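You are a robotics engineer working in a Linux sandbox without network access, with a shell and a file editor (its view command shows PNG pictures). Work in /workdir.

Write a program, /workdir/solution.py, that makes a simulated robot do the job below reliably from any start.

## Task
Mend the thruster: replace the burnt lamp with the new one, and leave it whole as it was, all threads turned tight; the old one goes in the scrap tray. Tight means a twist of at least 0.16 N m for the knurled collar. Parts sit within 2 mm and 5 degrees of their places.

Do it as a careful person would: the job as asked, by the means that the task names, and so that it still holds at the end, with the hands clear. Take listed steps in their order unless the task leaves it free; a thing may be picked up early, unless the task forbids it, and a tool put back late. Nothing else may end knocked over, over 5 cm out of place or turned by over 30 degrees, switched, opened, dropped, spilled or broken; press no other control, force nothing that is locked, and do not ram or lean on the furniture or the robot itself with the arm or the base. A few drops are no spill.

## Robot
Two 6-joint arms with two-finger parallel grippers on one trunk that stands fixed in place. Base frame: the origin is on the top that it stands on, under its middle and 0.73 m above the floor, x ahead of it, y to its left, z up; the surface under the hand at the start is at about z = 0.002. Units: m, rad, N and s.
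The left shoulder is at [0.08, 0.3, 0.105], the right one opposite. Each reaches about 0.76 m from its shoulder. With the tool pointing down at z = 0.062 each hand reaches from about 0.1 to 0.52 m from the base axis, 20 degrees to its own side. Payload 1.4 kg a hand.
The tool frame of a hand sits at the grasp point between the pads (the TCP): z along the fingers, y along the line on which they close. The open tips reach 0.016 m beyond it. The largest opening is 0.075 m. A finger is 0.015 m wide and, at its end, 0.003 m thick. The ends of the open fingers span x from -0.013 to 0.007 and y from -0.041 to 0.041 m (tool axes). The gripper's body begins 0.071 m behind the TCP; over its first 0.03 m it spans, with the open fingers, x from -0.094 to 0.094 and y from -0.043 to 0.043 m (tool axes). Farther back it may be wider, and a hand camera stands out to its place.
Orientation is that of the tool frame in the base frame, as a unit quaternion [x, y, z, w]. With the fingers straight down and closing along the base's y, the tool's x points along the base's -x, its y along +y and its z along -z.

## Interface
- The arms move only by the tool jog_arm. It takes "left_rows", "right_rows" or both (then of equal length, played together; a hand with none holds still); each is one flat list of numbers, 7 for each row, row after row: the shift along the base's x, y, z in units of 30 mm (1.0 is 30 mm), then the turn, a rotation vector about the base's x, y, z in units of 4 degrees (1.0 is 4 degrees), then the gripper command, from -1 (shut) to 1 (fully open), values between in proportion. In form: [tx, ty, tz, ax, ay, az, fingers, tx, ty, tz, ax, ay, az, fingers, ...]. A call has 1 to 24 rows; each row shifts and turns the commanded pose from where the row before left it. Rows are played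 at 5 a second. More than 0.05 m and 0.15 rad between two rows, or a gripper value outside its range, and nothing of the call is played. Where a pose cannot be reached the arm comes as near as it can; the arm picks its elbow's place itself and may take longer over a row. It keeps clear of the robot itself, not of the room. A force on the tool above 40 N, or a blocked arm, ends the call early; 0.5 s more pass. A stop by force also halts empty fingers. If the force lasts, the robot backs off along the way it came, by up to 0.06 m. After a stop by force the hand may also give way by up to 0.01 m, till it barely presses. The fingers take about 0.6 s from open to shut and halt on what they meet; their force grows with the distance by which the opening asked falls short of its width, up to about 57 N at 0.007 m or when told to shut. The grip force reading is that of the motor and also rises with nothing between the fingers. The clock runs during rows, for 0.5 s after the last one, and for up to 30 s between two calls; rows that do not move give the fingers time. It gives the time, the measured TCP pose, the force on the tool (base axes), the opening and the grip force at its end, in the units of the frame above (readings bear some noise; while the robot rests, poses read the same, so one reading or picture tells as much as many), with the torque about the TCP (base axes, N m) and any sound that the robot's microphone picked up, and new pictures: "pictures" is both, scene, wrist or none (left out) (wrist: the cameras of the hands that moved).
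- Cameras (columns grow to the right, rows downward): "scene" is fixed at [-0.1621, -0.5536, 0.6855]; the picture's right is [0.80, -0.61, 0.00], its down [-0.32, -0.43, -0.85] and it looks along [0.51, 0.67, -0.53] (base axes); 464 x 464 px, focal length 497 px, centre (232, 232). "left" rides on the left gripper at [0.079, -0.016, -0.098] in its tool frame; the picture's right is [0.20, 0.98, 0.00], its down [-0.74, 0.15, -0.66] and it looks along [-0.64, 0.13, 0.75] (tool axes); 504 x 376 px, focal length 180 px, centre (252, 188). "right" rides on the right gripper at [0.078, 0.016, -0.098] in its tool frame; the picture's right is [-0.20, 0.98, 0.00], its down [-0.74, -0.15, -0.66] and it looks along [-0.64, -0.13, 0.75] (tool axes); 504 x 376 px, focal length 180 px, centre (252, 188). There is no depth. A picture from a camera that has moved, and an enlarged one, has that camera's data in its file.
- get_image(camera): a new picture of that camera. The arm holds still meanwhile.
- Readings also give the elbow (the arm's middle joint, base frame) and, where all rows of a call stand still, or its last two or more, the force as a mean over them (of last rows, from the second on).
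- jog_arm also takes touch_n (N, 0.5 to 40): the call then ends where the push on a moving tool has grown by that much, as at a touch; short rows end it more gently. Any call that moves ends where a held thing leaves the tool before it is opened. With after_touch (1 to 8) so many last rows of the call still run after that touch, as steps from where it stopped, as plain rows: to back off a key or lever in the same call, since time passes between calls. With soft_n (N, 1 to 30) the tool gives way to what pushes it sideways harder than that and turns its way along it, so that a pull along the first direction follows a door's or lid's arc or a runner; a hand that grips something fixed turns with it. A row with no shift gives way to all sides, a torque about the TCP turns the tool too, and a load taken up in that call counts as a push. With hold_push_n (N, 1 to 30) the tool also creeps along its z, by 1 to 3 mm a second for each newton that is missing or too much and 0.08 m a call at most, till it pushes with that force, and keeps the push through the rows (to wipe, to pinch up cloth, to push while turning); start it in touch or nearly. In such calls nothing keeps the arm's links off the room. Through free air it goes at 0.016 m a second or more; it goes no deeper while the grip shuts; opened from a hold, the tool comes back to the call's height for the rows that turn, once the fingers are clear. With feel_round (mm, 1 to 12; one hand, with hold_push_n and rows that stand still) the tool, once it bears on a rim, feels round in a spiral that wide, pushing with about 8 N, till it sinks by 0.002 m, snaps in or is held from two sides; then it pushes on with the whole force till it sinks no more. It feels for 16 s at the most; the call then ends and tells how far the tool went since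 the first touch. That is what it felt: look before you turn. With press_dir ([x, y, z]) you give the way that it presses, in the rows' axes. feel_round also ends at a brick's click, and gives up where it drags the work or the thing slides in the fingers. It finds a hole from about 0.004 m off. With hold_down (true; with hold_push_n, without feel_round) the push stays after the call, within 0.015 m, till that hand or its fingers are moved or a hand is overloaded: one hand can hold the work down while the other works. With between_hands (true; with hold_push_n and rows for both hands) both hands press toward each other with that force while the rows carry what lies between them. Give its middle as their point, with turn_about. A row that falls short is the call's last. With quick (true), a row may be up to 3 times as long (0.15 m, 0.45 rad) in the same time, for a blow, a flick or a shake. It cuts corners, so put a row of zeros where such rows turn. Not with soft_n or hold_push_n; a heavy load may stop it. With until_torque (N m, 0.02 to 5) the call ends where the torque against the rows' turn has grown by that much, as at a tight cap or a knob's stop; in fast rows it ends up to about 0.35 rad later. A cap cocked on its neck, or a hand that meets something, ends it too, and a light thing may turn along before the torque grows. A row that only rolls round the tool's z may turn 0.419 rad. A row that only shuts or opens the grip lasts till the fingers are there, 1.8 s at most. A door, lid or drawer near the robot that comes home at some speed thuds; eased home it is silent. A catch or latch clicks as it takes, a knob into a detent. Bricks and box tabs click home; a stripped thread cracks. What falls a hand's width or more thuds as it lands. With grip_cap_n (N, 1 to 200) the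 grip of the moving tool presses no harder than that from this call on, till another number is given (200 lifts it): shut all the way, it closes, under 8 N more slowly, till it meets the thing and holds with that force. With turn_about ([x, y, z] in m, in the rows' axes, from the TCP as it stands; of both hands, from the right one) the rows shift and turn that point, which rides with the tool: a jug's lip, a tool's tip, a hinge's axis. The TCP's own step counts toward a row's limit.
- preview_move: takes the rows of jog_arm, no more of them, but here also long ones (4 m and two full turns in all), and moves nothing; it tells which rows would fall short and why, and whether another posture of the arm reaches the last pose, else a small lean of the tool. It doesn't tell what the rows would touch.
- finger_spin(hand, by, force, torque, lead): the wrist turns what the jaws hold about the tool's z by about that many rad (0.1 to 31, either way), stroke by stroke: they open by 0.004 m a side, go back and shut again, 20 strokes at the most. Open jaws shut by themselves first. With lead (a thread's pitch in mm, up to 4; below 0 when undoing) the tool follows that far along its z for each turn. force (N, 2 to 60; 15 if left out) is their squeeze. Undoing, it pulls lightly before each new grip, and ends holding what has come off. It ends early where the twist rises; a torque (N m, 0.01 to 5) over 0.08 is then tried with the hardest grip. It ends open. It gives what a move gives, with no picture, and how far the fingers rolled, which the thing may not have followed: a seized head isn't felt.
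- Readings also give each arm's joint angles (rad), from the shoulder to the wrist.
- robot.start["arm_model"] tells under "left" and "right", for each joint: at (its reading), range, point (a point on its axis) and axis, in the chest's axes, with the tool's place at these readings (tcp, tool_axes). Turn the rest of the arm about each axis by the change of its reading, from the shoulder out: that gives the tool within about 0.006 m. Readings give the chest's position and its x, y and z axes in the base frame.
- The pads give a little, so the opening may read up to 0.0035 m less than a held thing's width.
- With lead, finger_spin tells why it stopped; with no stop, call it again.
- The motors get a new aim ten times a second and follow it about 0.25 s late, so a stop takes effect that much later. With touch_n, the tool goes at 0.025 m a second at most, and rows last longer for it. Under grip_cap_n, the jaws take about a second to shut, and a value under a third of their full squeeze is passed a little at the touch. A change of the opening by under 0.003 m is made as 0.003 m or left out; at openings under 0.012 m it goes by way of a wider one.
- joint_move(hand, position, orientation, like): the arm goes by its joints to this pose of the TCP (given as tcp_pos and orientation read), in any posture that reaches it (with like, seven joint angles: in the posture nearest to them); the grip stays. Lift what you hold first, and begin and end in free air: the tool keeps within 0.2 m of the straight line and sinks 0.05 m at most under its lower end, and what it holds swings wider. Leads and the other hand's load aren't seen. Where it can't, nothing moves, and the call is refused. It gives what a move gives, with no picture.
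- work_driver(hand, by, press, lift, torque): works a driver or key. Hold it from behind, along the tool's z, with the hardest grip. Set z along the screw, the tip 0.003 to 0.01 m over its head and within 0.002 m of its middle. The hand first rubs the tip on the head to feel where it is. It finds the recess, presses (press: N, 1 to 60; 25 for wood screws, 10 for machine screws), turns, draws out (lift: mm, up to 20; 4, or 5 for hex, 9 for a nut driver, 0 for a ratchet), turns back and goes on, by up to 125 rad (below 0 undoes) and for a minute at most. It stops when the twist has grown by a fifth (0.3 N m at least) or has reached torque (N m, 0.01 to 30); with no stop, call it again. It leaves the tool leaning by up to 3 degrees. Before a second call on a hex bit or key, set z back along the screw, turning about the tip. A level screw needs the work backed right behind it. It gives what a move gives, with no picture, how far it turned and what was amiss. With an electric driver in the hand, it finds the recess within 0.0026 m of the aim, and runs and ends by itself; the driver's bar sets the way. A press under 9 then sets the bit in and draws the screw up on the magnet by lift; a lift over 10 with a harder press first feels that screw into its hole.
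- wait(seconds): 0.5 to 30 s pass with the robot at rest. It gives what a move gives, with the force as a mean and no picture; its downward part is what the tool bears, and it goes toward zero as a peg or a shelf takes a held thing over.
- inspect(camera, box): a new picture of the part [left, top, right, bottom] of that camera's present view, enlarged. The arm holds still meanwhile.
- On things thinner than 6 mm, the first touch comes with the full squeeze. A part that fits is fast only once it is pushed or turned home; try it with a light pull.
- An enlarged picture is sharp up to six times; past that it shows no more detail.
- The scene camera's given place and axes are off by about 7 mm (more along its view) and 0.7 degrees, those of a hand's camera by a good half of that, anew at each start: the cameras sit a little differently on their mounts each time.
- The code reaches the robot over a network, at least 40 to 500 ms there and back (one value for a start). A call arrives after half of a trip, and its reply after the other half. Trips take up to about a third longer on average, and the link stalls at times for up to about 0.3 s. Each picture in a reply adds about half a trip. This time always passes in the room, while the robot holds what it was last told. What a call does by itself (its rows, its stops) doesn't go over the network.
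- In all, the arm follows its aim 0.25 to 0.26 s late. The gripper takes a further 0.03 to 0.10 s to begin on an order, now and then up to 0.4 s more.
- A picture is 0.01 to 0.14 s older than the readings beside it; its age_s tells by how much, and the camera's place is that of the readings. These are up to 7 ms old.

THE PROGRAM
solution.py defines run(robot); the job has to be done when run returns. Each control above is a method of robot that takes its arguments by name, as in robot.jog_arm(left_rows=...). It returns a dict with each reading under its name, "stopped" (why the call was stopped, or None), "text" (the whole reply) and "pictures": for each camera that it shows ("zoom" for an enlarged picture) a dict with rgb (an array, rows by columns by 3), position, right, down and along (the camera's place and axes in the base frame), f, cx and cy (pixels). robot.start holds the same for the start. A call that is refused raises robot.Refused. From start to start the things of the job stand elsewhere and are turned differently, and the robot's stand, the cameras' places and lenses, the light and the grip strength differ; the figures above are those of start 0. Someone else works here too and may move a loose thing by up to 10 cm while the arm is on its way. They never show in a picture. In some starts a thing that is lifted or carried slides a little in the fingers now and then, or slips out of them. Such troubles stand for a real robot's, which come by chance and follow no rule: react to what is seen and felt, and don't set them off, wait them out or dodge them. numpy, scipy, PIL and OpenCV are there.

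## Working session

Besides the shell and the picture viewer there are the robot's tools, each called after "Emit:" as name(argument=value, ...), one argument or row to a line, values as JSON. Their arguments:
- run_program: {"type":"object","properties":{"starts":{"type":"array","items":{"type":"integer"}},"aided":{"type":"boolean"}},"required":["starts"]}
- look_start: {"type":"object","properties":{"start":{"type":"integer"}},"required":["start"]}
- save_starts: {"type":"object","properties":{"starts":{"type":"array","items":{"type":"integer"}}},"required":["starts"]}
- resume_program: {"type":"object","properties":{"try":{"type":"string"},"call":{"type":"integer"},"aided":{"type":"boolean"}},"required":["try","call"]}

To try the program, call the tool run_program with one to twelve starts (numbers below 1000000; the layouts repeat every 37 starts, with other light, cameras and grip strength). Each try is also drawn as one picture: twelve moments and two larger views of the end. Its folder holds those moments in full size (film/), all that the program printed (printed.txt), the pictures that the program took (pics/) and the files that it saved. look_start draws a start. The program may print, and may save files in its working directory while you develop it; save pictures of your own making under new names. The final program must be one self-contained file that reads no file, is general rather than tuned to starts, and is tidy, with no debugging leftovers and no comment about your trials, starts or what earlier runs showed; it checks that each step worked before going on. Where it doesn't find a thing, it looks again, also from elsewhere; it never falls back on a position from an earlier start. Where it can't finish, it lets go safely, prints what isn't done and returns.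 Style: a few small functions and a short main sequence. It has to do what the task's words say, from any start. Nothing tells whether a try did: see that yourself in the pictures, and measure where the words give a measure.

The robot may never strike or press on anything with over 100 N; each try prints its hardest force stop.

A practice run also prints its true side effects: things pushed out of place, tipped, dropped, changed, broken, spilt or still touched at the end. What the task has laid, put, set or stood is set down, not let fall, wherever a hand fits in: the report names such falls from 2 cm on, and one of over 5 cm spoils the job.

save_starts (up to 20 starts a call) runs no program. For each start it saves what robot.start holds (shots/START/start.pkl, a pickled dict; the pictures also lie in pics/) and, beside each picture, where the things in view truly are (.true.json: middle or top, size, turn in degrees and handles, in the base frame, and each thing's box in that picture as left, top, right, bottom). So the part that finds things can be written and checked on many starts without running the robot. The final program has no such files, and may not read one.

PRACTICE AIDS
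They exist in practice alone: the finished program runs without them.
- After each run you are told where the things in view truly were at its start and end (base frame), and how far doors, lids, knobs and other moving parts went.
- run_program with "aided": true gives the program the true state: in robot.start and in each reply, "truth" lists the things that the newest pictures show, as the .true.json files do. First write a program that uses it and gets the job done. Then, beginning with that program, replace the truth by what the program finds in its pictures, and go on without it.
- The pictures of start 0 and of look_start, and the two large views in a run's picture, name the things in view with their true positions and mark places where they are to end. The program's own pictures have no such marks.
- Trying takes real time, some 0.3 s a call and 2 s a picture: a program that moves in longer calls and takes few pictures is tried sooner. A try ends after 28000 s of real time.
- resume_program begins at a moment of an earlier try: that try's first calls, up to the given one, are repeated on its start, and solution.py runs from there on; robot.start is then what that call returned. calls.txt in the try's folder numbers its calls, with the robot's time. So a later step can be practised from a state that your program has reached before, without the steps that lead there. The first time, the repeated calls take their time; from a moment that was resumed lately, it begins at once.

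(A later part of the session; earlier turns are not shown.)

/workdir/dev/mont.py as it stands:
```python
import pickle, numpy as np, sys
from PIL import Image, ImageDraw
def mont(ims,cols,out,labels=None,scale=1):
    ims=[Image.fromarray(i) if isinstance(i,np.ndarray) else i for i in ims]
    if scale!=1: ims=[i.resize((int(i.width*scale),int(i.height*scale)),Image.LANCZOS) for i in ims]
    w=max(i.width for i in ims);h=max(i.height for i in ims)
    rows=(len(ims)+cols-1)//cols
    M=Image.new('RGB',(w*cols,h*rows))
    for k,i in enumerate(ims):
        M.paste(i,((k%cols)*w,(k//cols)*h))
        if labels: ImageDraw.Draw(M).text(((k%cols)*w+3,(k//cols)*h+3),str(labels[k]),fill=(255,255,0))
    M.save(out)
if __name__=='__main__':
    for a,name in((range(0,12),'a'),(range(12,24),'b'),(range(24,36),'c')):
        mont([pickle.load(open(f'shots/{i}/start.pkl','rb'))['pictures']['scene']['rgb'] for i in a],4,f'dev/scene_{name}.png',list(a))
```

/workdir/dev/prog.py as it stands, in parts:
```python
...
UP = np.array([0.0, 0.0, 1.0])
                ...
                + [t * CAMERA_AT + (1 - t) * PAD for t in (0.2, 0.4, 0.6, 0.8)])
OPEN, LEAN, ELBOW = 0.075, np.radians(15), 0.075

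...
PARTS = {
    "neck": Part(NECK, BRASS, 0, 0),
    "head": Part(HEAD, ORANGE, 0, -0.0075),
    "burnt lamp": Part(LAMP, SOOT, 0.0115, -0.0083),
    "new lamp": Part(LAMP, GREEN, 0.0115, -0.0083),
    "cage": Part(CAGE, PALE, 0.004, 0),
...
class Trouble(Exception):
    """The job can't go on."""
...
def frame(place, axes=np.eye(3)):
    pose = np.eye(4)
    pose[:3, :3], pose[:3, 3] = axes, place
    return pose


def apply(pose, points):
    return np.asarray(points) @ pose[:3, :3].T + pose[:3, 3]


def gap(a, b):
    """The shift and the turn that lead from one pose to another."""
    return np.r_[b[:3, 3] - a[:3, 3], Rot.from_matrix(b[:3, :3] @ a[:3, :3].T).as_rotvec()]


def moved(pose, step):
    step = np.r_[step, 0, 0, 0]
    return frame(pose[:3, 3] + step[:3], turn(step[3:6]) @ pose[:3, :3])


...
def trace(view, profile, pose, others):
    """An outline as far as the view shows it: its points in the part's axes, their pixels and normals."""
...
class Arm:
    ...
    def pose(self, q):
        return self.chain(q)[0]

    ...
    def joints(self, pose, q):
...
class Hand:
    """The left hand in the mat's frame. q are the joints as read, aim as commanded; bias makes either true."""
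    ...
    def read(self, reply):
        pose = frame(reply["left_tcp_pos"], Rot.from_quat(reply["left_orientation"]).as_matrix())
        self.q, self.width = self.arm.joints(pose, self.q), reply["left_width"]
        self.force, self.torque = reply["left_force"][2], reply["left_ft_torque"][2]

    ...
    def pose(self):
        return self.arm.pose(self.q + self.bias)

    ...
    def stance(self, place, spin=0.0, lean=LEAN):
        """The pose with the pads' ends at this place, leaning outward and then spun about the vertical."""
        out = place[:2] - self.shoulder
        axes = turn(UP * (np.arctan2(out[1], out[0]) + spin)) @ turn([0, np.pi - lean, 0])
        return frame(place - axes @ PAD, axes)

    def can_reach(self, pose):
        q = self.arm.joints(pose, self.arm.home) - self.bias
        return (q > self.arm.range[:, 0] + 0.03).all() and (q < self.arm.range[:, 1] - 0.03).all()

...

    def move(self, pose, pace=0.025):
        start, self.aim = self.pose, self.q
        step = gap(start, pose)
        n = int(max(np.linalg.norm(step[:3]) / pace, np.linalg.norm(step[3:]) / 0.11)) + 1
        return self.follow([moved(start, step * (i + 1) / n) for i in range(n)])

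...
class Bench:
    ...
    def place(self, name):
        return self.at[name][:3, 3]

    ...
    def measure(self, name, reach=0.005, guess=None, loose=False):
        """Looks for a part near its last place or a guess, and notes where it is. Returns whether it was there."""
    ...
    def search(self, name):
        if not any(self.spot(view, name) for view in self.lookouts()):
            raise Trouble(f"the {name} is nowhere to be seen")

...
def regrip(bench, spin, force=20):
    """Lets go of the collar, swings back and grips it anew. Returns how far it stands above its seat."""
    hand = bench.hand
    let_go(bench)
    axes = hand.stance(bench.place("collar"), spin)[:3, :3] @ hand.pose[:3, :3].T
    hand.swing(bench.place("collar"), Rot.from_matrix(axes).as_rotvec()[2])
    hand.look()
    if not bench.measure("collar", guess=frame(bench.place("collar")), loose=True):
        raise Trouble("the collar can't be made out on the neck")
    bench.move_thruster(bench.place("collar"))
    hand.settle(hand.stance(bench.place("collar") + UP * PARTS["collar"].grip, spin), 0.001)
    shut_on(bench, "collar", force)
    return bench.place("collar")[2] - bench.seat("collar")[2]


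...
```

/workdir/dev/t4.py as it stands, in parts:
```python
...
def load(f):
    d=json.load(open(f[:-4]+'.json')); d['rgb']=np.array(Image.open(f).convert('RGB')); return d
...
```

Emit:
run_program(
  starts=[0],
  aided=true,
)

```text
start 0: the program crashed; ended at 565 s after 377 calls; force stops 0; side effects: none; picture: runs/022_start0/film.png
truly, at the start (base frame, m): thruster body middle [0.353, 0.081, 0.058], turned -97.0 degrees; lamp middle [0.339, -0.018, 0.012], turned 142.0 degrees; thruster dome middle [0.353, 0.081, 0.132], turned -97.0 degrees; knurled collar middle [0.353, 0.081, 0.114], turned -97.0 degrees; scrap top [0.3, 0.283, 0.006], turned -90.0 degrees; landing leg middle [0.441, -0.263, 0.044], turned 180.0 degrees; landing leg middle [0.441, -0.219, 0.044], turned -180.0 degrees; white fuel tank middle [0.34, -0.262, 0.024], turned -90.0 degrees; orange fuel tank middle [0.34, -0.202, 0.024], turned -90.0 degrees; scrap tray middle [0.3, 0.283, 0.013], turned -90.0 degrees; landing leg middle [0.441, -0.175, 0.044], turned -180.0 degrees; moon base middle [0.37, -0.412, 0.037], turned -90.0 degrees; orange fuel tank middle [0.27, -0.262, 0.024], turned -90.0 degrees; landing leg middle [0.441, -0.131, 0.044], turned -180.0 degrees; leaflet middle [0.64, 0.198, 0.133], turned -89.0 degrees; leaflet middle [0.644, -0.442, 0.133], turned -90.0 degrees
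truly, at the end (base frame, m): thruster body middle [0.353, 0.081, 0.058], turned -97.0 degrees; lamp middle [0.353, 0.081, 0.115], turned 109.0 degrees; vane cage middle [0.47, 0.153, 0.013], turned -79.0 degrees; thruster dome middle [0.47, 0.243, 0.02], turned -66.0 degrees; knurled collar middle [0.389, 0.192, 0.01], turned -22.0 degrees; burnt lamp middle [0.3, 0.282, 0.016], turned -68.0 degrees; scrap top [0.3, 0.283, 0.006], turned -90.0 degrees; landing leg middle [0.441, -0.263, 0.044], turned 180.0 degrees; landing leg middle [0.441, -0.219, 0.044], turned -180.0 degrees; white fuel tank middle [0.34, -0.262, 0.024], turned -90.0 degrees; orange fuel tank middle [0.34, -0.202, 0.024], turned -90.0 degrees; landing leg middle [0.441, -0.175, 0.044], turned -180.0 degrees; moon base middle [0.37, -0.412, 0.037], turned -90.0 degrees; orange fuel tank middle [0.27, -0.262, 0.024], turned -90.0 degrees; leaflet middle [0.64, 0.198, 0.133], turned -89.0 degrees; landing leg middle [0.441, -0.131, 0.044], turned -180.0 degrees
Can't put the cage back: row 6 steps farther than a row can; nothing moved. Not done: put the cage back; put the dome back; screw the collar tight
Traceback (most recent call last):
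  File "solution.py", line 3, in run
    def run(robot): wrap.run(robot)
                    ~~~~~~~~^^^^^^^
  File "/workdir/dev/wrap.py", line 81, in run
    else: P.run(spy)
          ~~~~~^^^^^
  File "/workdir/dev/prog.py", line 862, in run
    withdraw(bench)
    ~~~~~~~~^^^^^^^
  File "/workdir/dev/prog.py", line 838, in withdraw
    hand.move(moved(hand.pose, UP * max(0, 0.21 - hand.pose[2, 3])), 0.012)
    ~~~~~~~~~^^^^^^^^^^^^^^^^^^^^^^^^^^^^^^^^^^^^^^^^^^^^^^^^^^^^^^^^^^^^^^
  File "/workdir/dev/prog.py", line 397, in move
    return self.follow([moved(start, step * (i + 1) / n) for i in range(n)])
           ~~~~~~~~~~~^^^^^^^^^^^^^^^^^^^^^^^^^^^^^^^^^^^^^^^^^^^^^^^^^^^^^^
  File "/workdir/dev/prog.py", line 386, in follow
    reply = self.robot.jog_arm(left_rows=[float(x) for x in rows], pictures="none", **options)
  File "/workdir/dev/wrap.py", line 16, in call
    r=getattr(s.robot,name)(**kw); S.n+=1; S.last=r
Refused: row 13 steps farther than a row can; nothing moved
```

```bash
cd /workdir && cut -c1-330 runs/022_start0/trace.txt
```

```text
[0] STEP 0 find the thruster, the new lamp and the scrap tray real 0s thruster body[0.353, 0.081, 0.058]y-97t0
[4]    look True [ 4.7 -2.6  1.8] [-1.4 -4.4 -2. ] bias [-0.2 -2.9  1.8 -3.5 -1.5 -1.9]
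[5]    fit head [353.   78.4 106.5] d[1.  0.4 0. ]  sc0.60 
[6]    fit new lamp [340.2 -21.9   2. ] d[ 6.2 -9.9  0. ]  sc0.60 
[6]    tray [302.  280.    6.5]
[7]    eye [-6.5  3.5  4.1]
[10]    look True [-0.5 -5.6 -1.2] [0.1 0.1 0. ] bias [ 1.3 -2.4  1.8 -3.7 -1.1 -0.4]
[11]    eye None
[14]    look True [-1.7 -8.5 -2. ] [ 0.4 -0.1  0. ] bias [ 3.  -1.   1.  -4.  -0.5  1.2]
[15]    eye [-6.4  3.6  4.1]
[18]    look True [-0.7 12.9 -0.1] [-0.3 -0.1  0. ] bias [ 0.6 -2.5  2.8 -4.4 -1.3 -1. ]
[19]    look True [-8.  -0.   2.6] [-0. -0. -0.] bias [ 1.2 -4.   3.7 -4.  -1.2 -0.4]
[19] STEP 1 take the collar off real 11s thruster body[0.353, 0.081, 0.058]y-97t0
[23]    look True [ 1.9 -1.2 -5.9] [-0.1 -0.2  0.1] bias [ 1.2 -4.   5.2 -5.6 -1.1 -0.3]
[24]    fit collar [352.9  78.5 106.5] d[-0.2  0.1  0. ]  sc0.73 
[27]    fit collar [352.9  78.2 106.5] d[ 0.  -0.3  0. ]  sc0.69 
[30]    fit collar [352.7  78.3 106.5] d[-0.2  0.1  0. ]  sc0.73 
[33]   shut_on collar w0.0544 T0.05 thruster body[0.353, 0.081, 0.058]y-97t0 knurled collar[0.353, 0.081, 0.114]y-97t0
[35]   let_go collar w0.0673 T-0.02 thruster body[0.353, 0.081, 0.058]y-97t0 knurled collar[0.353, 0.081, 0.115]y22t0
[38]    fit collar [352.9  78.5 107.2] d[-3.8 -1.6 -0.9] tilt[ 0.  -0.1] sc0.72 
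[43]   shut_on collar w0.054 T-0.01 thruster body[0.353, 0.081, 0.058]y-97t0 knurled collar[0.353, 0.081, 0.115]y22t0
[45]   let_go collar w0.0673 T-0.05 thruster body[0.353, 0.081, 0.058]y-97t0 knurled collar[0.353, 0.081, 0.115]y143t0
[48]    fit collar [353.   78.6 107.9] d[-2.3 -1.8 -0.3] tilt[ 0.  -0.1] sc0.71 
[51]   shut_on collar w0.054 T-0.03 thruster body[0.353, 0.081, 0.058]y-97t0 knurled collar[0.353, 0.081, 0.115]y143t0
[53]   let_go collar w0.067 T-0.01 thruster body[0.353, 0.081, 0.058]y-97t0 knurled collar[0.353, 0.081, 0.116]y-98t0
[56]    fit collar [352.8  78.5 108.5] d[-2.8 -1.3  0.1] tilt[-0.1 -0.1] sc0.72 
[61]   shut_on collar w0.0544 T-0.01 thruster body[0.353, 0.081, 0.058]y-97t0 knurled collar[0.353, 0.081, 0.116]y-98t0
[63]   let_go collar w0.0673 T-0.02 thruster body[0.353, 0.081, 0.058]y-97t0 knurled collar[0.353, 0.081, 0.117]y21t0
[66]    fit collar [352.8  78.4 109.1] d[-2.1 -1.3 -0.6] tilt[-0.  -0.1] sc0.74 
[70]   shut_on collar w0.0544 T0.03 thruster body[0.353, 0.081, 0.058]y-97t0 knurled collar[0.353, 0.081, 0.117]y21t0
[72]   let_go collar w0.0673 T-0.05 thruster body[0.353, 0.081, 0.058]y-97t0 knurled collar[0.353, 0.081, 0.117]y141t0
[75]    fit collar [352.9  78.5 109.8] d[-2.6 -0.9 -0.2] tilt[-0.  -0.1] sc0.71 
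[78]   shut_on collar w0.054 T-0.03 thruster body[0.353, 0.081, 0.058]y-97t0 knurled collar[0.353, 0.081, 0.117]y141t0
[80]   let_go collar w0.067 T-0.04 thruster body[0.353, 0.081, 0.058]y-97t0 knurled collar[0.353, 0.081, 0.118]y-100t0
[83]    fit collar [352.8  78.5 110.5] d[-1.5 -0.8 -0.4] tilt[-0. -0.] sc0.70 
[87]   shut_on collar w0.0544 T0.03 thruster body[0.353, 0.081, 0.058]y-97t0 knurled collar[0.353, 0.081, 0.118]y-100t0
[89]   let_go collar w0.0673 T0.0 thruster body[0.353, 0.081, 0.058]y-97t0 knurled collar[0.353, 0.081, 0.119]y20t0
[92]    fit collar [352.8  78.5 111.2] d[-3.  -1.2 -0.7] tilt[-0.  -0.1] sc0.69 
[95]   shut_on collar w0.0544 T0.03 thruster body[0.353, 0.081, 0.058]y-97t0 knurled collar[0.353, 0.081, 0.119]y20t0
[104]    steer 8 left 5.5 (-0.1,-0.0,-6.8|-4) (-0.1,-0.0,-6.7|-5) (-0.1,-0.2,-6.1|-5) (-0.1,-0.2,-6.1|-6) (0.2,0.0,-5.8|-6) (0.2,0.5,-5.9|-8) (0.5,0.7,-5.5|-8) (0.0,0.1,-5.5|-8)
[105]   let_go collar w0.0673 T0.0 thruster body[0.353, 0.081, 0.058]y-97t0 knurled collar[0.353, 0.081, 0.119]y139t0
[108]    fit collar [352.9  78.4 111.8] d[-2.5 -2.3 -1.7] tilt[-0.   0.1] sc0.72 
[111]   shut_on collar w0.0536 T-0.02 thruster body[0.353, 0.081, 0.058]y-97t0 knurled collar[0.353, 0.081, 0.119]y139t0
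[120]    steer 8 left 5.8 (0.0,-0.0,-6.7|-6) (0.3,-0.1,-6.5|-6) (0.4,-0.2,-6.3|-6) (0.8,-0.4,-5.7|-7) (0.5,-0.4,-6.0|-6) (0.4,-0.2,-5.8|-7) (1.0,0.2,-5.6|-6) (0.5,-0.2,-5.8|-9)
[121]   let_go collar w0.067 T0.03 thruster body[0.353, 0.081, 0.058]y-97t0 knurled collar[0.353, 0.081, 0.12]y-101t0
[124]    fit collar [352.9  78.4 112.5] d[-2.  -1.7 -1.6] tilt[0.  0.1] sc0.68 
[127]   shut_on collar w0.0544 T0.01 thruster body[0.353, 0.081, 0.058]y-97t0 knurled collar[0.353, 0.081, 0.12]y-101t0
[132]    steer 4 left -0.9 (-0.3,-0.8,-5.2|-2) (-0.5,-0.1,-3.6|-1) (0.1,-0.2,-0.8|-1) (0.4,0.6,0.9|-2)
[139]    steer 6 left -1.1 (1.6,0.6,-21.4|-2) (0.5,-0.4,-15.9|-2) (0.8,0.3,-10.2|-0) (0.4,0.3,-4.6|-0) (-0.1,0.4,-1.9|-0) (0.4,0.5,1.1|-2)
[140]    fit collar [353.1  77.5 147.9] d[-0.3 -1.4 -0.7] tilt[-0.3  0.2] sc0.75 hold[-0.1  0.4 20.4][-14.8  -0.4]
[140]    spin 0 at [390. 190.   2.] room 42.6
[147]    fit collar [391.5 192.3  23.1] d[ 0.1  0.  -0.1] tilt[-0.7  0.1] sc0.81 hold[-0.2  0.5 20.5][-14.7  -0.4]
[155]    steer 8 left 1.5 (0.5,2.7,17.9|0) (0.2,1.9,12.0|-0) (0.4,0.1,7.6|0) (-1.2,-0.7,2.8|-2) (-0.6,-0.7,1.9|0) (-0.4,-0.2,1.6|2) (-0.3,-0.0,1.5|3) (-0.4,-0.3,1.5|4)
[156]   let_go collar w0.0673 T0.01 thruster body[0.353, 0.081, 0.058]y-97t0 knurled collar[0.389, 0.192, 0.01]y-22t0
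[159]    fit collar [389.6 188.9   2. ] d[ 0.  -0.7  0. ]  sc0.77 
[159] STEP 2 take the dome off real 148s thruster body[0.353, 0.081, 0.058]y-97t0
[164]    look True [-2.7 -4.4 -2.7] [0.3 0.  0.2] bias [ 1.7 -4.   5.1 -5.1 -0.7 -0. ]
[165]    fit dome [353.8  77.7 114. ] d[ 0.8 -0.7  0. ]  sc0.73 
[168]    fit dome [353.6  77.5 114. ] d[-0.2 -0.2  0. ]  sc0.73 
[171]    fit dome [353.8  77.6 114. ] d[0.2 0.1 0. ]  sc0.64 
[176]   shut_on dome w0.0348 T-0.03 thruster dome[0.354, 0.082, 0.132]y-94t0
[185]    steer 9 left -1.3 (-0.3,0.5,-32.9|-1) (-0.0,-0.2,-26.4|0) (-0.2,-0.0,-19.9|0) (-0.3,-0.4,-15.9|0) (0.1,-0.3,-9.3|-1) (0.0,-0.1,-4.5|-1) (-0.1,0.6,-1.7|-1) (0.7,0.4,-0.3|1) (-0.2,-0.1,1.3|0)
[186]    fit dome [353.7  78.3 150.2] d[ 0.1  0.7 -0.1] tilt[0.6 0.1] sc0.68 hold[ 2.2  0.3 23.6][-15.3   0.5]
[186]    spin 0 at [470. 240.   2.] room 39.9
[190]    look True [-4.  10.2 -1.2] [-0.2 -0.2  0.1] bias [ 0.3 -5.1  6.9 -5.9 -1.3 -1.5]
[193]    fit dome [472.7 241.7  24.1] d[ 0.   0.1 -0.2] tilt[-0.4  0.1] sc0.67 hold[ 2.2  0.4 23.8][-15.3   0.4]
[200]    steer 7 left 1.3 (0.9,1.5,16.9|-0) (1.4,-0.8,13.1|1) (-0.3,-0.0,7.7|0) (0.1,-0.2,4.2|-1) (-0.1,0.4,1.9|0) (0.2,0.1,1.3|2) (0.1,0.1,1.3|4)
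[201]   let_go dome w0.0477 T0.0 thruster dome[0.47, 0.243, 0.02]y-66t0
[204]    fit dome [470.2 239.7   2. ] d[ 0.1 -0.3  0. ]  sc0.84 
[204] STEP 3 take the cage off real 174s thruster body[0.353, 0.081, 0.058]y-97t0
[209]    look True [-4.8 -9.3  1.3] [ 0.3 -0.1 -0.3] bias [ 1.9 -4.   5.2 -5.2 -0.7 -0. ]
[210]    fit cage [353.5  79.  114. ] d[0.5 0.6 0. ]  sc0.93 
[213]    fit cage [353.6  78.9 114. ] d[ 0.2 -0.1  0. ]  sc0.73 
[216]    fit cage [353.5  79.1 114. ] d[-0.1  0.1  0. ]  sc0.65 
[222]   shut_on cage w0.0292 T-0.01 vane cage[0.353, 0.082, 0.125]y-95t0
[231]    steer 9 left -1.4 (-0.1,0.3,-30.8|0) (-0.3,0.8,-25.5|-2) (0.2,-0.3,-20.0|0) (-0.3,0.2,-14.1|-1) (0.6,-0.3,-9.6|-0) (-0.3,-0.6,-4.1|-1) (-0.0,-0.0,-2.5|-0) (0.4,0.4,-0.8|-1) (0.0,0.3,1.4|-1)
[232]    fit cage [353.2  79.5 150.2] d[-0.3  0.  -0.2] tilt[ 0.2 -0.7] sc0.58 hold[ 1.7  0.5 19.1][-15.4  -0.6]
[232]    spin 0 at [470. 150.   2.] room 32.5
[236]    look True [-2.8  7.5 -4.4] [-0.1 -0.1 -0.1] bias [ 0.8 -5.2  7.9 -6.7 -1.  -1.1]
[239]    fit cage [473.1 153.9  19.7] d[ 0.2 -0.1 -0.3] tilt[0.6 0.1] sc0.63 hold[ 1.6  0.5 19.4][-15.7  -0.4]
[245]    steer 6 left -0.4 (2.4,0.8,14.5|0) (1.4,0.6,9.8|1) (0.7,0.5,5.3|-0) (0.1,-0.7,2.8|-0) (0.3,-0.3,0.6|0) (-0.1,-1.0,-0.4|2)
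[246]   let_go cage w0.0422 T0.02 vane cage[0.47, 0.151, 0.013]y-79t0
[249]    fit cage [470.6 148.7   2. ] d[ 0.7 -0.3  0. ]  sc0.97 
[249] STEP 4 put the burnt lamp in the scrap tray real 203s thruster body[0.353, 0.081, 0.058]y-97t0
[254]    look True [-1.7 -6.5  4.2] [ 0.2 -0.1  0.1] bias [ 1.7 -3.8  4.7 -5.  -0.7 -0. ]
[255]    fit burnt lamp [352.8  78.6 105.7] d[-0.1  0.1  0. ]  sc0.62 
[258]    fit burnt lamp [352.8  78.7 105.7] d[-0.   0.1  0. ]  sc0.58 
[261]    fit burnt lamp [352.8  78.6 105.7] d[-0.1 -0.1  0. ]  sc0.48 
[264]   shut_on burnt lamp w0.0189 T-0.02 burnt lamp[0.353, 0.081, 0.115]y-101t1
[273]    steer 9 left -1.9 (-0.2,0.1,-32.6|-1) (-0.2,-0.1,-26.9|-1) (0.0,0.2,-21.0|-0) (-0.2,-0.0,-15.5|-0) (-0.5,0.8,-9.5|-1) (-0.8,-0.2,-3.9|-2) (0.2,-0.8,-1.7|-1) (0.5,0.4,-0.1|0) (-0.0,0.6,1.9|-1)
[274]    fit burnt lamp [354.4  78.  141.5] d[ 1.6 -1.1 -1.1] tilt[0.5 0.9] sc0.58 hold[ 1.3  0.5 28.8][-15.    0.6]
[274]    spin 0 at [302.  280.    6.5] room 54.1
[278]    look True [-2.7  4.5  8.7] [-0.2 -0.3  0. ] bias [ 0.6 -4.5  3.  -2.9 -1.3 -1.3]
[278]    tray [302.  280.    6.5]
[281]    fit burnt lamp [300.1 281.1  27.7] d[ 0.1  0.  -0.2] tilt[0.  0.3] sc0.62 hold[ 1.3  0.5 29. ][-15.1   0.6]
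[288]    steer 7 left 0.7 (-0.4,0.9,17.9|0) (-0.2,0.2,12.8|1) (0.2,-0.0,7.2|-1) (0.0,-0.2,3.6|0) (-0.3,-0.6,1.9|0) (-0.1,-0.2,0.9|2) (-0.1,-0.3,0.7|4)
[289]   let_go burnt lamp w0.0318 T-0.01 burnt lamp[0.3, 0.282, 0.016]y-68t0
[292]    fit burnt lamp [300.8 279.    6.5] d[-1.2 -0.8  0. ]  sc0.56 
[292] STEP 5 put the new lamp in real 225s thruster body[0.353, 0.081, 0.058]y-97t0
[292]    spin 45 at [340.2 -21.9   2. ] room 25.9
[297]    look True [ -4.7  -8.5 -18.1] [0.9 0.2 0. ] bias [ 1.7 -2.6  4.1 -4.8 -0.8  0. ]
[298]    fit new lamp [340.4 -20.6   2. ] d[0.1 1.2 0. ]  sc0.61 
[301]    fit new lamp [340.2 -20.6   2. ] d[-0.1 -0.   0. ]  sc0.70 
[304]    fit new lamp [340.6 -20.8   2. ] d[ 0.3 -0.1  0. ]  sc0.60 
[308]   shut_on new lamp w0.0189 T0.0 lamp[0.339, -0.017, 0.012]y142t0
[310]    fit new lamp [339.1 -19.5  32.2] d[-0.2  0.8 -0.1] tilt[ 0.8 -0.6] sc0.56 hold[ 3.7  0.6 28.2][-15.4  -0.3]
[314]    look True [-2.   1.8  4.2] [-0.3 -0.7 -0.1] bias [ 1.9 -3.6  4.3 -4.7 -0.5  0. ]
[315]    fit new lamp [349.8  81.9 137.8] d[ 0.2  0.  -0.2] tilt[-0.3  0. ] sc0.56 hold[ 3.7  0.7 28.5][-15.6  -0.5]
[316]    fit neck [353.1  78.1 114. ] d[ 0.1 -0.3  0. ]  sc0.64 
[335]    steer 17 left 0.6 (-0.3,0.1,10.1|0) (-0.1,0.6,9.9|3) (-0.3,0.3,9.8|3) (-0.4,0.4,9.6|6) (-0.2,0.6,9.2|3) (-0.4,0.2,9.2|6) (0.7,-0.7,2.6|1) (0.5,-1.0,0.8|2) (0.5,-1.0,0.7|4) (0.3,-0.8,0.6|2) (0.6,-0.5,0.5|6) (0.3,-0.6,0.6|4)
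[336]   let_go new lamp w0.0318 T0.0 lamp[0.353, 0.081, 0.115]y109t0
[339]    fit neck [353.   78.1 114. ] d[-0.1  0.1  0. ]  sc0.62 
[340]    fit new lamp [352.9  78.4 105.7] d[-0.1  0.3  0. ]  sc0.63 
[340] STEP 6 put the cage back real 255s thruster body[0.353, 0.081, 0.058]y-97t0
[340]    spin 0 at [470.6 148.7   2. ] room 31.9
[345]    look True [-1.   9.3 -4. ] [-0.1  0.1  0.1] bias [ 0.7 -4.8  7.  -6.4 -1.1 -1.1]
[346]    fit cage [470.7 148.6   2. ] d[ 0.1 -0.1  0. ]  sc0.96 
[349]    fit cage [470.7 148.6   2. ] d[ 0. -0.  0.]  sc0.87 
[352]    fit cage [470.8 148.7   2. ] d[0.  0.1 0. ]  sc0.78 
[354]   shut_on cage w0.0292 T0.01 vane cage[0.469, 0.151, 0.013]y-78t0
[356]    fit cage [470.8 149.5  28.7] d[ 0.5  0.4 -1.4] tilt[ 0.6 -0.9] sc0.48 hold[-0.   0.9 20.4][-14.8  -0.5]
[356]    spin 0 at [470. 150.   2.] room 32.7
[361]    fit cage [472.7 148.5  30.1] d[-0.6  0.1  0.2] tilt[ 0.1 -0.2] sc0.48 hold[ 0.4  0.8 20.1][-15.9  -0.4]
[370]    steer 9 left 0.1 (-0.2,-1.2,21.4|0) (0.8,0.1,18.2|0) (0.6,-0.5,14.0|1) (0.7,-0.2,8.8|0) (0.0,0.2,4.8|1) (0.4,1.0,1.4|-0) (0.3,-0.3,0.7|-0) (0.1,-0.4,0.2|3) (0.1,-0.2,0.1|4)
[371]   let_go cage w0.0422 T0.02 vane cage[0.47, 0.153, 0.013]y-79t0
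[374]    fit cage [470.6 150.3   2. ] d[0.5 0.6 0. ]  sc0.96 
```

```bash
cd /workdir && cat > dev/t12.py <<'E'
import sys,pickle,numpy as np; sys.path.insert(0,'dev')
import prog as P
np.set_printoptions(precision=2,suppress=True,linewidth=200)
st=pickle.load(open('shots/0/start.pkl','rb'))
class R: start=st
h=P.Hand(R)
h.bias=np.radians([0.7,-4.8,7,-6.4,-1.1,-1.1])
for r in (0.3,0.35,0.4,0.44,0.48,0.52):
  for z in (0.1,0.14,0.178,0.21):
    o=[]
    for lean in range(10,60,5):
      p=h.stance(np.r_[h.shoulder+[r,0],z],lean=np.radians(lean)); q=h.arm.joints(p,h.arm.home); ok=np.abs(P.gap(h.arm.pose(q),p)).max()<1e-3
      o.append(f'{q[3]-h.bias[3]:.2f}/{q[2]-h.bias[2]:.2f}' if ok else '   --    ')
    print(r,z,*o)
E
python3 dev/t12.py
```

```text
0.3 0.1 1.24/1.62 1.14/1.71 1.04/1.81 0.95/1.90 0.85/1.99 0.75/2.09 0.65/2.18 0.55/2.27 0.45/2.36 0.34/2.46
0.3 0.14 1.40/1.45 1.30/1.55 1.20/1.64 1.10/1.74 1.01/1.83 0.91/1.93 0.81/2.02 0.71/2.12 0.61/2.21 0.51/2.30
0.3 0.178 1.56/1.26 1.45/1.36 1.35/1.47 1.25/1.57 1.15/1.66 1.05/1.76 0.95/1.86 0.85/1.95 0.75/2.05 0.65/2.14
0.3 0.21 1.70/1.07 1.59/1.18 1.49/1.29 1.38/1.40 1.28/1.50 1.18/1.61 1.07/1.71 0.97/1.81 0.86/1.91 0.76/2.00
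0.35 0.1 1.28/1.38 1.16/1.50 1.05/1.61 0.94/1.72 0.82/1.83 0.70/1.93 0.59/2.04 0.47/2.14 0.34/2.24 0.21/2.34
0.35 0.14 1.44/1.21 1.32/1.33 1.21/1.45 1.09/1.56 0.98/1.67 0.86/1.78 0.75/1.89 0.63/1.99 0.51/2.09 0.39/2.20
0.35 0.178 1.61/0.99 1.49/1.13 1.37/1.26 1.25/1.38 1.13/1.50 1.01/1.62 0.90/1.73 0.78/1.84 0.66/1.94 0.54/2.05
0.35 0.21 1.79/0.74 1.64/0.92 1.51/1.07 1.39/1.21 1.26/1.34 1.14/1.46 1.02/1.58 0.90/1.69 0.78/1.80 0.66/1.91
0.4 0.1 1.36/1.09 1.23/1.24 1.09/1.38 0.96/1.51 0.83/1.63 0.70/1.75 0.57/1.86 0.43/1.97 0.29/2.08 0.15/2.19
0.4 0.14 1.54/0.87 1.40/1.04 1.26/1.20 1.12/1.34 0.99/1.47 0.86/1.60 0.73/1.72 0.59/1.83 0.46/1.95 0.32/2.05
0.4 0.178 1.77/0.55 1.58/0.80 1.43/0.98 1.28/1.15 1.15/1.29 1.01/1.43 0.88/1.56 0.75/1.68 0.61/1.80 0.48/1.91
0.4 0.21    --     1.81/0.45 1.60/0.74 1.44/0.94 1.29/1.11 1.15/1.26 1.01/1.40 0.87/1.54 0.74/1.66 0.60/1.78
0.44 0.1 1.49/0.75 1.32/0.97 1.16/1.14 1.01/1.30 0.87/1.44 0.72/1.57 0.58/1.70 0.43/1.82 0.29/1.93 0.13/2.04
0.44 0.14 1.76/0.36 1.51/0.72 1.34/0.94 1.18/1.12 1.03/1.28 0.88/1.42 0.74/1.56 0.59/1.68 0.45/1.80 0.30/1.92
0.44 0.178    --        --     1.54/0.65 1.35/0.89 1.19/1.08 1.04/1.25 0.89/1.39 0.74/1.53 0.60/1.66 0.45/1.78
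0.44 0.21    --        --        --     1.54/0.62 1.35/0.87 1.18/1.06 1.02/1.23 0.87/1.38 0.73/1.52 0.58/1.65
0.48 0.1    --     1.49/0.54 1.27/0.83 1.09/1.04 0.93/1.22 0.77/1.37 0.62/1.51 0.46/1.65 0.30/1.77 0.15/1.88
0.48 0.14    --        --     1.50/0.52 1.28/0.82 1.10/1.03 0.93/1.21 0.77/1.37 0.62/1.51 0.46/1.64 0.30/1.76
0.48 0.178    --        --        --     1.52/0.47 1.28/0.79 1.10/1.01 0.93/1.19 0.77/1.35 0.61/1.50 0.46/1.63
0.48 0.21    --        --        --        --     1.50/0.46 1.26/0.79 1.07/1.01 0.90/1.19 0.74/1.35 0.58/1.50
0.52 0.1    --        --        --     1.24/0.67 1.03/0.93 0.85/1.13 0.68/1.30 0.51/1.45 0.35/1.58 0.18/1.71
0.52 0.14    --        --        --        --     1.23/0.68 1.02/0.94 0.84/1.13 0.67/1.30 0.50/1.45 0.33/1.59
0.52 0.178    --        --        --        --        --     1.22/0.68 1.01/0.93 0.82/1.13 0.65/1.30 0.48/1.45
0.52 0.21    --        --        --        --        --        --     1.18/0.70 0.97/0.95 0.78/1.14 0.61/1.31
```

```bash
cd /workdir && cat > dev/t12.py <<'E'
import sys,pickle,numpy as np; sys.path.insert(0,'dev')
import prog as P
np.set_printoptions(precision=2,suppress=True,linewidth=200)
st=pickle.load(open('shots/0/start.pkl','rb'))
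class R: start=st
h=P.Hand(R)
for r in (0.35,0.4,0.44,0.48,0.52):
  for z in (0.02,0.1,0.178):
   for spin in (0,60,100):
    o=[]
    for lean in range(10,45,5):
      p=h.stance(np.r_[h.shoulder+[r,0],z],np.radians(spin),lean=np.radians(lean)); q=h.arm.joints(p,h.arm.home); ok=np.abs(P.gap(h.arm.pose(q),p)).max()<1e-3
      d=np.linalg.norm(P.apply(p,[0,0,-0.2])-[0.06,0.3,0.105])
      o.append(f'{d:.3f}/{q[2]:.2f}' if ok else f'{d:.3f}/ -- ')
    print(r,z,spin,*o)
E
python3 dev/t12.py
```

```text
0.35 0.02 0 0.338/1.77 0.319/1.88 0.300/1.99 0.282/2.10 0.263/2.20 0.244/2.30 0.226/2.40
0.35 0.02 60 0.357/1.77 0.348/1.82 0.341/1.87 0.333/1.92 0.327/1.97 0.321/2.01 0.316/2.05
0.35 0.02 100 0.381/1.76 0.384/1.74 0.388/1.71 0.393/1.68 0.397/1.65 0.402/1.61 0.406/1.57
0.35 0.1 0 0.375/1.51 0.358/1.62 0.340/1.73 0.322/1.84 0.303/1.95 0.284/2.06 0.265/2.16
0.35 0.1 60 0.392/1.50 0.384/1.56 0.376/1.61 0.368/1.67 0.360/1.72 0.352/1.77 0.345/1.81
0.35 0.1 100 0.414/1.50 0.417/1.47 0.420/1.45 0.422/1.42 0.425/1.39 0.427/1.35 0.430/1.32
0.35 0.178 0 0.423/1.11 0.407/1.25 0.390/1.38 0.373/1.51 0.355/1.62 0.337/1.74 0.319/1.85
0.35 0.178 60 0.439/1.10 0.431/1.17 0.422/1.24 0.414/1.30 0.405/1.37 0.396/1.43 0.387/1.49
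0.35 0.178 100 0.458/1.10 0.460/1.07 0.462/1.03 0.463/1.00 0.464/0.97 0.464/0.93 0.464/0.90
0.4 0.02 0 0.384/1.50 0.366/1.63 0.347/1.76 0.328/1.88 0.309/1.99 0.291/2.10 0.273/2.21
0.4 0.02 60 0.403/1.50 0.395/1.56 0.387/1.62 0.380/1.68 0.373/1.73 0.366/1.79 0.361/1.83
0.4 0.02 100 0.428/1.49 0.432/1.46 0.436/1.43 0.440/1.39 0.444/1.35 0.448/1.31 0.453/1.26
0.4 0.1 0 0.418/1.21 0.400/1.36 0.382/1.50 0.363/1.63 0.344/1.75 0.325/1.87 0.307/1.99
0.4 0.1 60 0.435/1.20 0.427/1.28 0.419/1.35 0.410/1.42 0.402/1.48 0.394/1.54 0.387/1.60
0.4 0.1 100 0.458/1.20 0.461/1.16 0.464/1.13 0.466/1.09 0.469/1.05 0.471/1.00 0.474/0.95
0.4 0.178 0 0.462/0.67 0.445/0.92 0.427/1.11 0.409/1.27 0.391/1.42 0.373/1.55 0.354/1.68
0.4 0.178 60 0.478/0.66 0.469/0.79 0.461/0.90 0.452/1.00 0.443/1.09 0.434/1.17 0.425/1.25
0.4 0.178 100 0.498/0.64 0.500/0.56 0.502/0.47 0.503/0.24 0.504/ --  0.505/ --  0.505/ -- 
0.44 0.02 0 0.422/1.23 0.404/1.39 0.385/1.54 0.366/1.68 0.347/1.80 0.329/1.93 0.312/2.04
0.44 0.02 60 0.441/1.23 0.433/1.31 0.425/1.38 0.417/1.45 0.410/1.52 0.404/1.58 0.398/1.63
0.44 0.02 100 0.466/1.22 0.470/1.19 0.474/1.15 0.478/1.10 0.482/1.05 0.486/0.98 0.491/0.91
0.44 0.1 0 0.453/0.88 0.435/1.09 0.416/1.26 0.398/1.42 0.379/1.56 0.360/1.70 0.341/1.82
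0.44 0.1 60 0.471/0.87 0.462/0.98 0.454/1.08 0.445/1.16 0.437/1.24 0.429/1.32 0.421/1.39
0.44 0.1 100 0.494/0.86 0.497/0.81 0.500/0.74 0.502/0.67 0.505/0.58 0.507/0.45 0.510/ -- 
0.44 0.178 0 0.494/ --  0.476/ --  0.459/0.78 0.440/1.01 0.422/1.20 0.403/1.37 0.384/1.52
0.44 0.178 60 0.510/ --  0.502/ --  0.493/ --  0.484/0.58 0.475/0.75 0.466/0.88 0.457/0.99
0.44 0.178 100 0.531/ --  0.534/ --  0.535/ --  0.537/ --  0.538/ --  0.539/ --  0.539/ -- 
0.48 0.02 0 0.461/0.87 0.442/1.10 0.423/1.28 0.404/1.45 0.386/1.59 0.368/1.73 0.351/1.85
0.48 0.02 60 0.480/0.86 0.471/0.98 0.463/1.09 0.455/1.18 0.448/1.26 0.441/1.33 0.435/1.40
0.48 0.02 100 0.504/0.85 0.508/0.79 0.512/0.72 0.516/0.63 0.520/0.50 0.524/ --  0.529/ -- 
0.48 0.1 0 0.489/ --  0.471/0.66 0.452/0.95 0.433/1.16 0.414/1.34 0.396/1.49 0.377/1.64
0.48 0.1 60 0.507/ --  0.498/0.32 0.490/0.64 0.481/0.80 0.473/0.93 0.465/1.03 0.457/1.13
0.48 0.1 100 0.530/ --  0.533/ --  0.536/ --  0.539/ --  0.542/ --  0.544/ --  0.547/ -- 
0.48 0.178 0 0.527/ --  0.509/ --  0.491/ --  0.473/0.59 0.454/0.91 0.435/1.13 0.416/1.31
0.48 0.178 60 0.544/ --  0.535/ --  0.526/ --  0.517/ --  0.508/ --  0.499/ --  0.490/0.56
0.48 0.178 100 0.566/ --  0.568/ --  0.570/ --  0.571/ --  0.573/ --  0.574/ --  0.574/ -- 
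0.52 0.02 0 0.499/ --  0.480/0.62 0.462/0.94 0.443/1.16 0.425/1.34 0.407/1.50 0.390/1.64
0.52 0.02 60 0.518/ --  0.510/ --  0.501/0.60 0.494/0.78 0.486/0.91 0.479/1.02 0.473/1.11
0.52 0.02 100 0.543/ --  0.547/ --  0.551/ --  0.555/ --  0.559/ --  0.563/ --  0.567/ -- 
0.52 0.1 0 0.525/ --  0.507/ --  0.488/ --  0.469/0.79 0.451/1.05 0.432/1.25 0.414/1.42
0.52 0.1 60 0.544/ --  0.535/ --  0.526/ --  0.517/ --  0.509/ --  0.501/0.55 0.493/0.74
0.52 0.1 100 0.567/ --  0.570/ --  0.573/ --  0.576/ --  0.579/ --  0.581/ --  0.584/ -- 
0.52 0.178 0 0.561/ --  0.543/ --  0.525/ --  0.506/ --  0.487/ --  0.468/0.80 0.450/1.05
0.52 0.178 60 0.578/ --  0.569/ --  0.560/ --  0.551/ --  0.542/ --  0.533/ --  0.524/ -- 
0.52 0.178 100 0.600/ --  0.603/ --  0.605/ --  0.606/ --  0.608/ --  0.609/ --  0.610/ -- 
```

```bash
cd /workdir && python3 - <<'E'
s=open('dev/prog.py').read()
def rep(a,b,n=1):
    global s
    assert s.count(a)>=1,a
    s=s.replace(a,b)
a=s.index('    def can_reach(self, pose):'); b=s.index('    def move(self, pose, pace=0.025):')
s=s[:a]+'''    def too_far(self, pose):
        return np.linalg.norm(apply(pose, WRIST) - [*self.shoulder, self.arm.points[1, 2]]) > STRETCH

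    def can_reach(self, pose):
        if self.too_far(pose):
            return False
        q = self.arm.joints(pose, self.arm.home) - self.bias
        return (q > self.arm.range[:, 0] + 0.03).all() and (q < self.arm.range[:, 1] - 0.03).all()

    def reach(self, pose):
        """The joint readings for this pose; the tool leans farther outward where the arm's limits demand it."""
        out, q = np.r_[pose[:2, 3] - self.shoulder, 0], self.aim + self.bias
        for _ in range(150):
            if not self.too_far(pose):
                q = self.arm.joints(pose, q)
                if q[3] - self.bias[3] < self.arm.range[3, 1] - 0.015:
                    return q - self.bias
            pose = moved(pose, np.r_[0, 0, 0, 0.005 * np.cross(out, UP) / np.linalg.norm(out)])
        raise Trouble("a place is out of reach")

    def follow(self, poses, rest=0, **options):
        """Plays a row for each pose, or several for a long step. Returns whether the arm got through them."""
        rows = []
        for pose in poses:
            last, self.aim = self.arm.pose(self.aim), self.reach(pose)
            step = gap(last, self.arm.pose(self.aim))
            n = int(max(np.linalg.norm(step[:3]) / 0.04, np.linalg.norm(step[3:]) / 0.14)) + 1
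            rows += [*step[:3] / n / 0.03, *np.degrees(step[3:]) / n / 4, self.jaws] * n
        rows = [float(x) for x in rows + [0, 0, 0, 0, 0, 0, self.jaws] * rest]
        for first in range(0, len(rows), 7 * 24):
            reply = self.robot.jog_arm(left_rows=rows[first:first + 7 * 24], pictures="none", **options)
            self.read(reply)
            if reply["stopped"] or "out of reach" in reply["text"]:
                self.aim = self.q
                return False
        return True

'''+s[b:]
rep('OPEN, LEAN, ELBOW = 0.075, np.radians(15), 0.075','''OPEN, LEAN = 0.075, np.radians(15)
WRIST, STRETCH, ELBOW = np.array([0, 0, -0.2]), 0.458, 0.075''')
rep('''    if not bench.measure("collar", guess=frame(bench.place("collar")), loose=True):''','''    if not bench.measure("collar", 0.008, frame([*bench.place("neck")[:2], bench.place("collar")[2]]), loose=True):''')
open('dev/prog.py','w').write(s)
E
cat > dev/tr.py <<'E'
"""short digest of traces: tr.py prefix [starts]"""
import sys,glob,re
for d in sorted(glob.glob(f'/workdir/runs/{sys.argv[1]}*')):
    if len(sys.argv)>2 and d.split('start')[-1] not in sys.argv[2:]: continue
    print('==',d.split('/')[-1]); low={}
    for l in open(d+'/trace.txt'):
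        l=l.rstrip()
        m=re.search(r'fit (.+?) \[.*sc(\S+)',l)
        if m:
            sc=float(m[2])
            if sc>=0.4: low[m[1]]=min(low.get(m[1],1),sc)
            else: print(l[:110])
        elif '!!' in l or 'look False' in l or 'None' in l and 'eye' not in l or ' nip ' in l or 'END' in l: print(l[:420])
        elif ' steer ' in l and int(l.split()[2])>17: print(l[:330])
    print('   lowest',low); print('   '+open(d+'/printed.txt').read()[-600:])
E
```

```text
(no output)
```

Emit:
run_program(
  starts=[0],
  aided=true,
)

```text
start 0: the program ran to its end; ended at 366 s after 235 calls; force stops 0; side effects: none; picture: runs/023_start0/film.png
truly, at the start (base frame, m): thruster body middle [0.353, 0.081, 0.058], turned -97.0 degrees; lamp middle [0.339, -0.018, 0.012], turned 142.0 degrees; thruster dome middle [0.353, 0.081, 0.132], turned -97.0 degrees; knurled collar middle [0.353, 0.081, 0.114], turned -97.0 degrees; scrap top [0.3, 0.283, 0.006], turned -90.0 degrees; landing leg middle [0.441, -0.263, 0.044], turned 180.0 degrees; landing leg middle [0.441, -0.219, 0.044], turned -180.0 degrees; white fuel tank middle [0.34, -0.262, 0.024], turned -90.0 degrees; orange fuel tank middle [0.34, -0.202, 0.024], turned -90.0 degrees; scrap tray middle [0.3, 0.283, 0.013], turned -90.0 degrees; landing leg middle [0.441, -0.175, 0.044], turned -180.0 degrees; moon base middle [0.37, -0.412, 0.037], turned -90.0 degrees; orange fuel tank middle [0.27, -0.262, 0.024], turned -90.0 degrees; landing leg middle [0.441, -0.131, 0.044], turned -180.0 degrees; leaflet middle [0.64, 0.198, 0.133], turned -89.0 degrees; leaflet middle [0.644, -0.442, 0.133], turned -90.0 degrees
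truly, at the end (base frame, m): thruster body middle [0.353, 0.081, 0.058], turned -97.0 degrees; lamp middle [0.339, -0.018, 0.012], turned 142.0 degrees; thruster dome middle [0.354, 0.08, 0.132], turned -99.0 degrees; knurled collar middle [0.389, 0.191, 0.01], turned -23.0 degrees; scrap top [0.3, 0.283, 0.006], turned -90.0 degrees; landing leg middle [0.441, -0.263, 0.044], turned 180.0 degrees; landing leg middle [0.441, -0.219, 0.044], turned -180.0 degrees; white fuel tank middle [0.34, -0.262, 0.024], turned -90.0 degrees; orange fuel tank middle [0.34, -0.202, 0.024], turned -90.0 degrees; landing leg middle [0.441, -0.175, 0.044], turned -180.0 degrees; moon base middle [0.37, -0.412, 0.037], turned -90.0 degrees; orange fuel tank middle [0.27, -0.262, 0.024], turned -90.0 degrees; landing leg middle [0.441, -0.131, 0.044], turned -180.0 degrees; scrap tray middle [0.3, 0.283, 0.013], turned -90.0 degrees; leaflet middle [0.644, -0.442, 0.133], turned -90.0 degrees; leaflet middle [0.64, 0.198, 0.133], turned -89.0 degrees
Once more: the dome has moved.
Can't take the dome off: the dome is nowhere to be seen. Not done: take the dome off; take the cage off; put the burnt lamp in the scrap tray; put the new lamp in; put the cage back; put the dome back; screw the collar tight
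```

```bash
cd /workdir && sed -n '/STEP 2/,$p' runs/023_start0/trace.txt | cut -c1-200 | head -40; cat > dev/sf.py <<'E'
"""show fits: sf.py run 'expr on f' [cols scale] - overlays of logged fits"""
import sys,glob,pickle,numpy as np,cv2; sys.path.insert(0,'/workdir/dev')
import prog as P
from mont import *
def draw(f,T=None):
    v=f['view']; im=cv2.resize(np.ascontiguousarray(v.rgb),None,fx=2,fy=2,interpolation=cv2.INTER_CUBIC)
    _,uv,_=P.trace(v,P.PARTS[f['name']].profile,f['T'] if T is None else T,f['others'])
    for u in uv: cv2.circle(im,tuple(np.round(u*2+0.5).astype(int)),1,(0,255,0),-1)
    return Image.fromarray(im)
def fits(run): return pickle.load(open(glob.glob(f'/workdir/runs/{run}*')[0]+'/fits.pkl','rb'))
if __name__=='__main__':
    L=[f for f in fits(sys.argv[1]) if eval(sys.argv[2],dict(f))][:12]
    mont([draw(f) for f in L],int(sys.argv[3]) if len(sys.argv)>3 else 3,'/workdir/dev/m.png',[f"{f['n']} {f['name']} {f['sc']:.2f}" for f in L],float(sys.argv[4]) if len(sys.argv)>4 else 0.6)
E
python3 dev/sf.py 023 'name=="dome"' 3 0.55
```

```text
[155] STEP 2 take the dome off real 143s thruster body[0.353, 0.081, 0.058]y-97t0
[160]    look True [-2.2 -4.2 -2.7] [0.3 0.1 0.2] bias [ 1.7 -3.9  5.  -5.  -0.7 -0. ]
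[161]    fit dome [351.5  78.5 114. ] d[-1.5  0.2  0. ]  sc0.33 
[165]    look True [-3.5  3.  12.2] [-0.4 -0.5 -0.1] bias [ 0.6 -4.1  2.2 -2.5 -1.4 -1.1]
[166]    fit dome [354.3  77.  114. ] d[ 6.3 -5.   0. ]  sc0.67 
[170]    look True [ -1.2  -6.4 -13.5] [0.6 0.2 0.2] bias [ 1.6 -3.8  4.9 -5.  -0.7 -0. ]
[171]    fit dome [351.5  78.4 114. ] d[-2.8  1.4  0. ]  sc0.35 
[175]    look True [-3.9  3.2 12.1] [-0.4 -0.5 -0.2] bias [ 0.5 -4.1  2.2 -2.5 -1.4 -1.2]
[176]    fit dome [351.4  80.4 114. ] d[ 5.4 -3.6  0. ]  sc0.33 
[177]    fit dome [512.6 233.9 114. ] d[-13.4   3.9   0. ]  sc0.20 
[180]    look True [-1.2 -6.9 -1.4] [ 0.2  0.1 -0.2] bias [ 2.5 -3.7  2.2 -2.8 -0.9  0.6]
[181]    fit dome [439.9 123.2 114. ] d[ 9.9 -2.8  0. ]  sc0.26 
[182]    fit dome [214.1 -32.4 114. ] d[-5.9 19.6  0. ]  sc0.24 
[183]    fit dome [266.3 -35.2 114. ] d[  6.3 -19.2   0. ]  sc0.18 
[186]    look True [ 0.4 -7.1 -2.7] [0.5 0.1 0.3] bias [ 3.4 -2.2  1.6 -3.2 -0.5  1.8]
[187]    fit dome [435.7 100.3 114. ] d[13.7 -3.7  0. ]  sc0.21 
[188]    fit dome [498.9 207.3 114. ] d[-19.1  -2.7   0. ]  sc0.20 
[189]    fit dome [303.2 101.5 114. ] d[-16.8   1.5   0. ]  sc0.16 
[192]    look True [-1.7 11.5 -1. ] [-0.3 -0.3 -0.2] bias [ 1.5 -4.1  3.9 -4.1 -1.1 -0.3]
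[193]    fit dome [352.1  80.  114. ] d[ 6.1 -6.   0. ]  sc0.32 
[194]    fit dome [472.2 113.9 114. ] d[10.2 -4.1  0. ]  sc0.29 
[195]    fit dome [302.2 -40.5 114. ] d[  4.2 -12.5   0. ]  sc0.15 
[198]    look True [-1.4  8.  -0.4] [-0.3 -0.  -0. ] bias [-0.2 -4.5  4.4 -4.3 -1.7 -1.9]
[199]    fit dome [480.5 131.3 114. ] d[  8.5 -12.7   0. ]  sc0.08 
[202]    look True [-2.8 -1.4 11.4] [ 0.2 -0.3 -0.1] bias [ 0.6 -4.2  1.4 -1.9 -1.3 -1.3]
[203]    fit dome [350.9  79.8 114. ] d[ 4.9 -2.2  0. ]  sc0.31 
[204]    fit dome [444.5 132.  114. ] d[ 24.5 -10.    0. ]  sc0.16 
[205]    fit dome [551.6 219.6 114. ] d[ 37.6 -12.4   0. ]  sc0.15 
[208]    look True [ -2.  -10.6  -6.1] [0.5 0.3 0.4] bias [ 3.  -3.   1.9 -3.  -0.6  1.4]
[209]    fit dome [350.9  78.8 114. ] d[ 6.9 -3.2  0. ]  sc0.35 
[210]    fit dome [509.4 209.5 114. ] d[-10.6  -6.5   0. ]  sc0.21 
[211]    fit dome [214.4 -46.8 114. ] d[-1.6 17.2  0. ]  sc0.16 
[214]    look True [ 4.8 -0.6 -6.3] [ 0.2  0.  -0. ] bias [ 2.4 -2.5  2.8 -4.2 -0.6  0.8]
[215]    fit dome [350.9  78.2 114. ] d[ 6.9 -1.8  0. ]  sc0.31 
[216]    fit dome [451.3  80.1 114. ] d[11.3  0.1  0. ]  sc0.17 
[217]    fit dome [509.1 199.3 114. ] d[-14.9   3.3   0. ]  sc0.20 
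[220]    look True [-4.5 -6.4  2. ] [ 0.2 -0.1 -0.2] bias [ 3.9 -1.2  1.  -3.5 -0.2  1.9]
[221]    fit dome [350.6  77.8 114. ] d[ 4.6 -2.2  0. ]  sc0.34 
[222]    fit dome [431.9  86.1 114. ] d[13.9  0.1  0. ]  sc0.21 
[223]    fit dome [253.4 -73.  114. ] d[ 15.4 -11.    0. ]  sc0.19 
```

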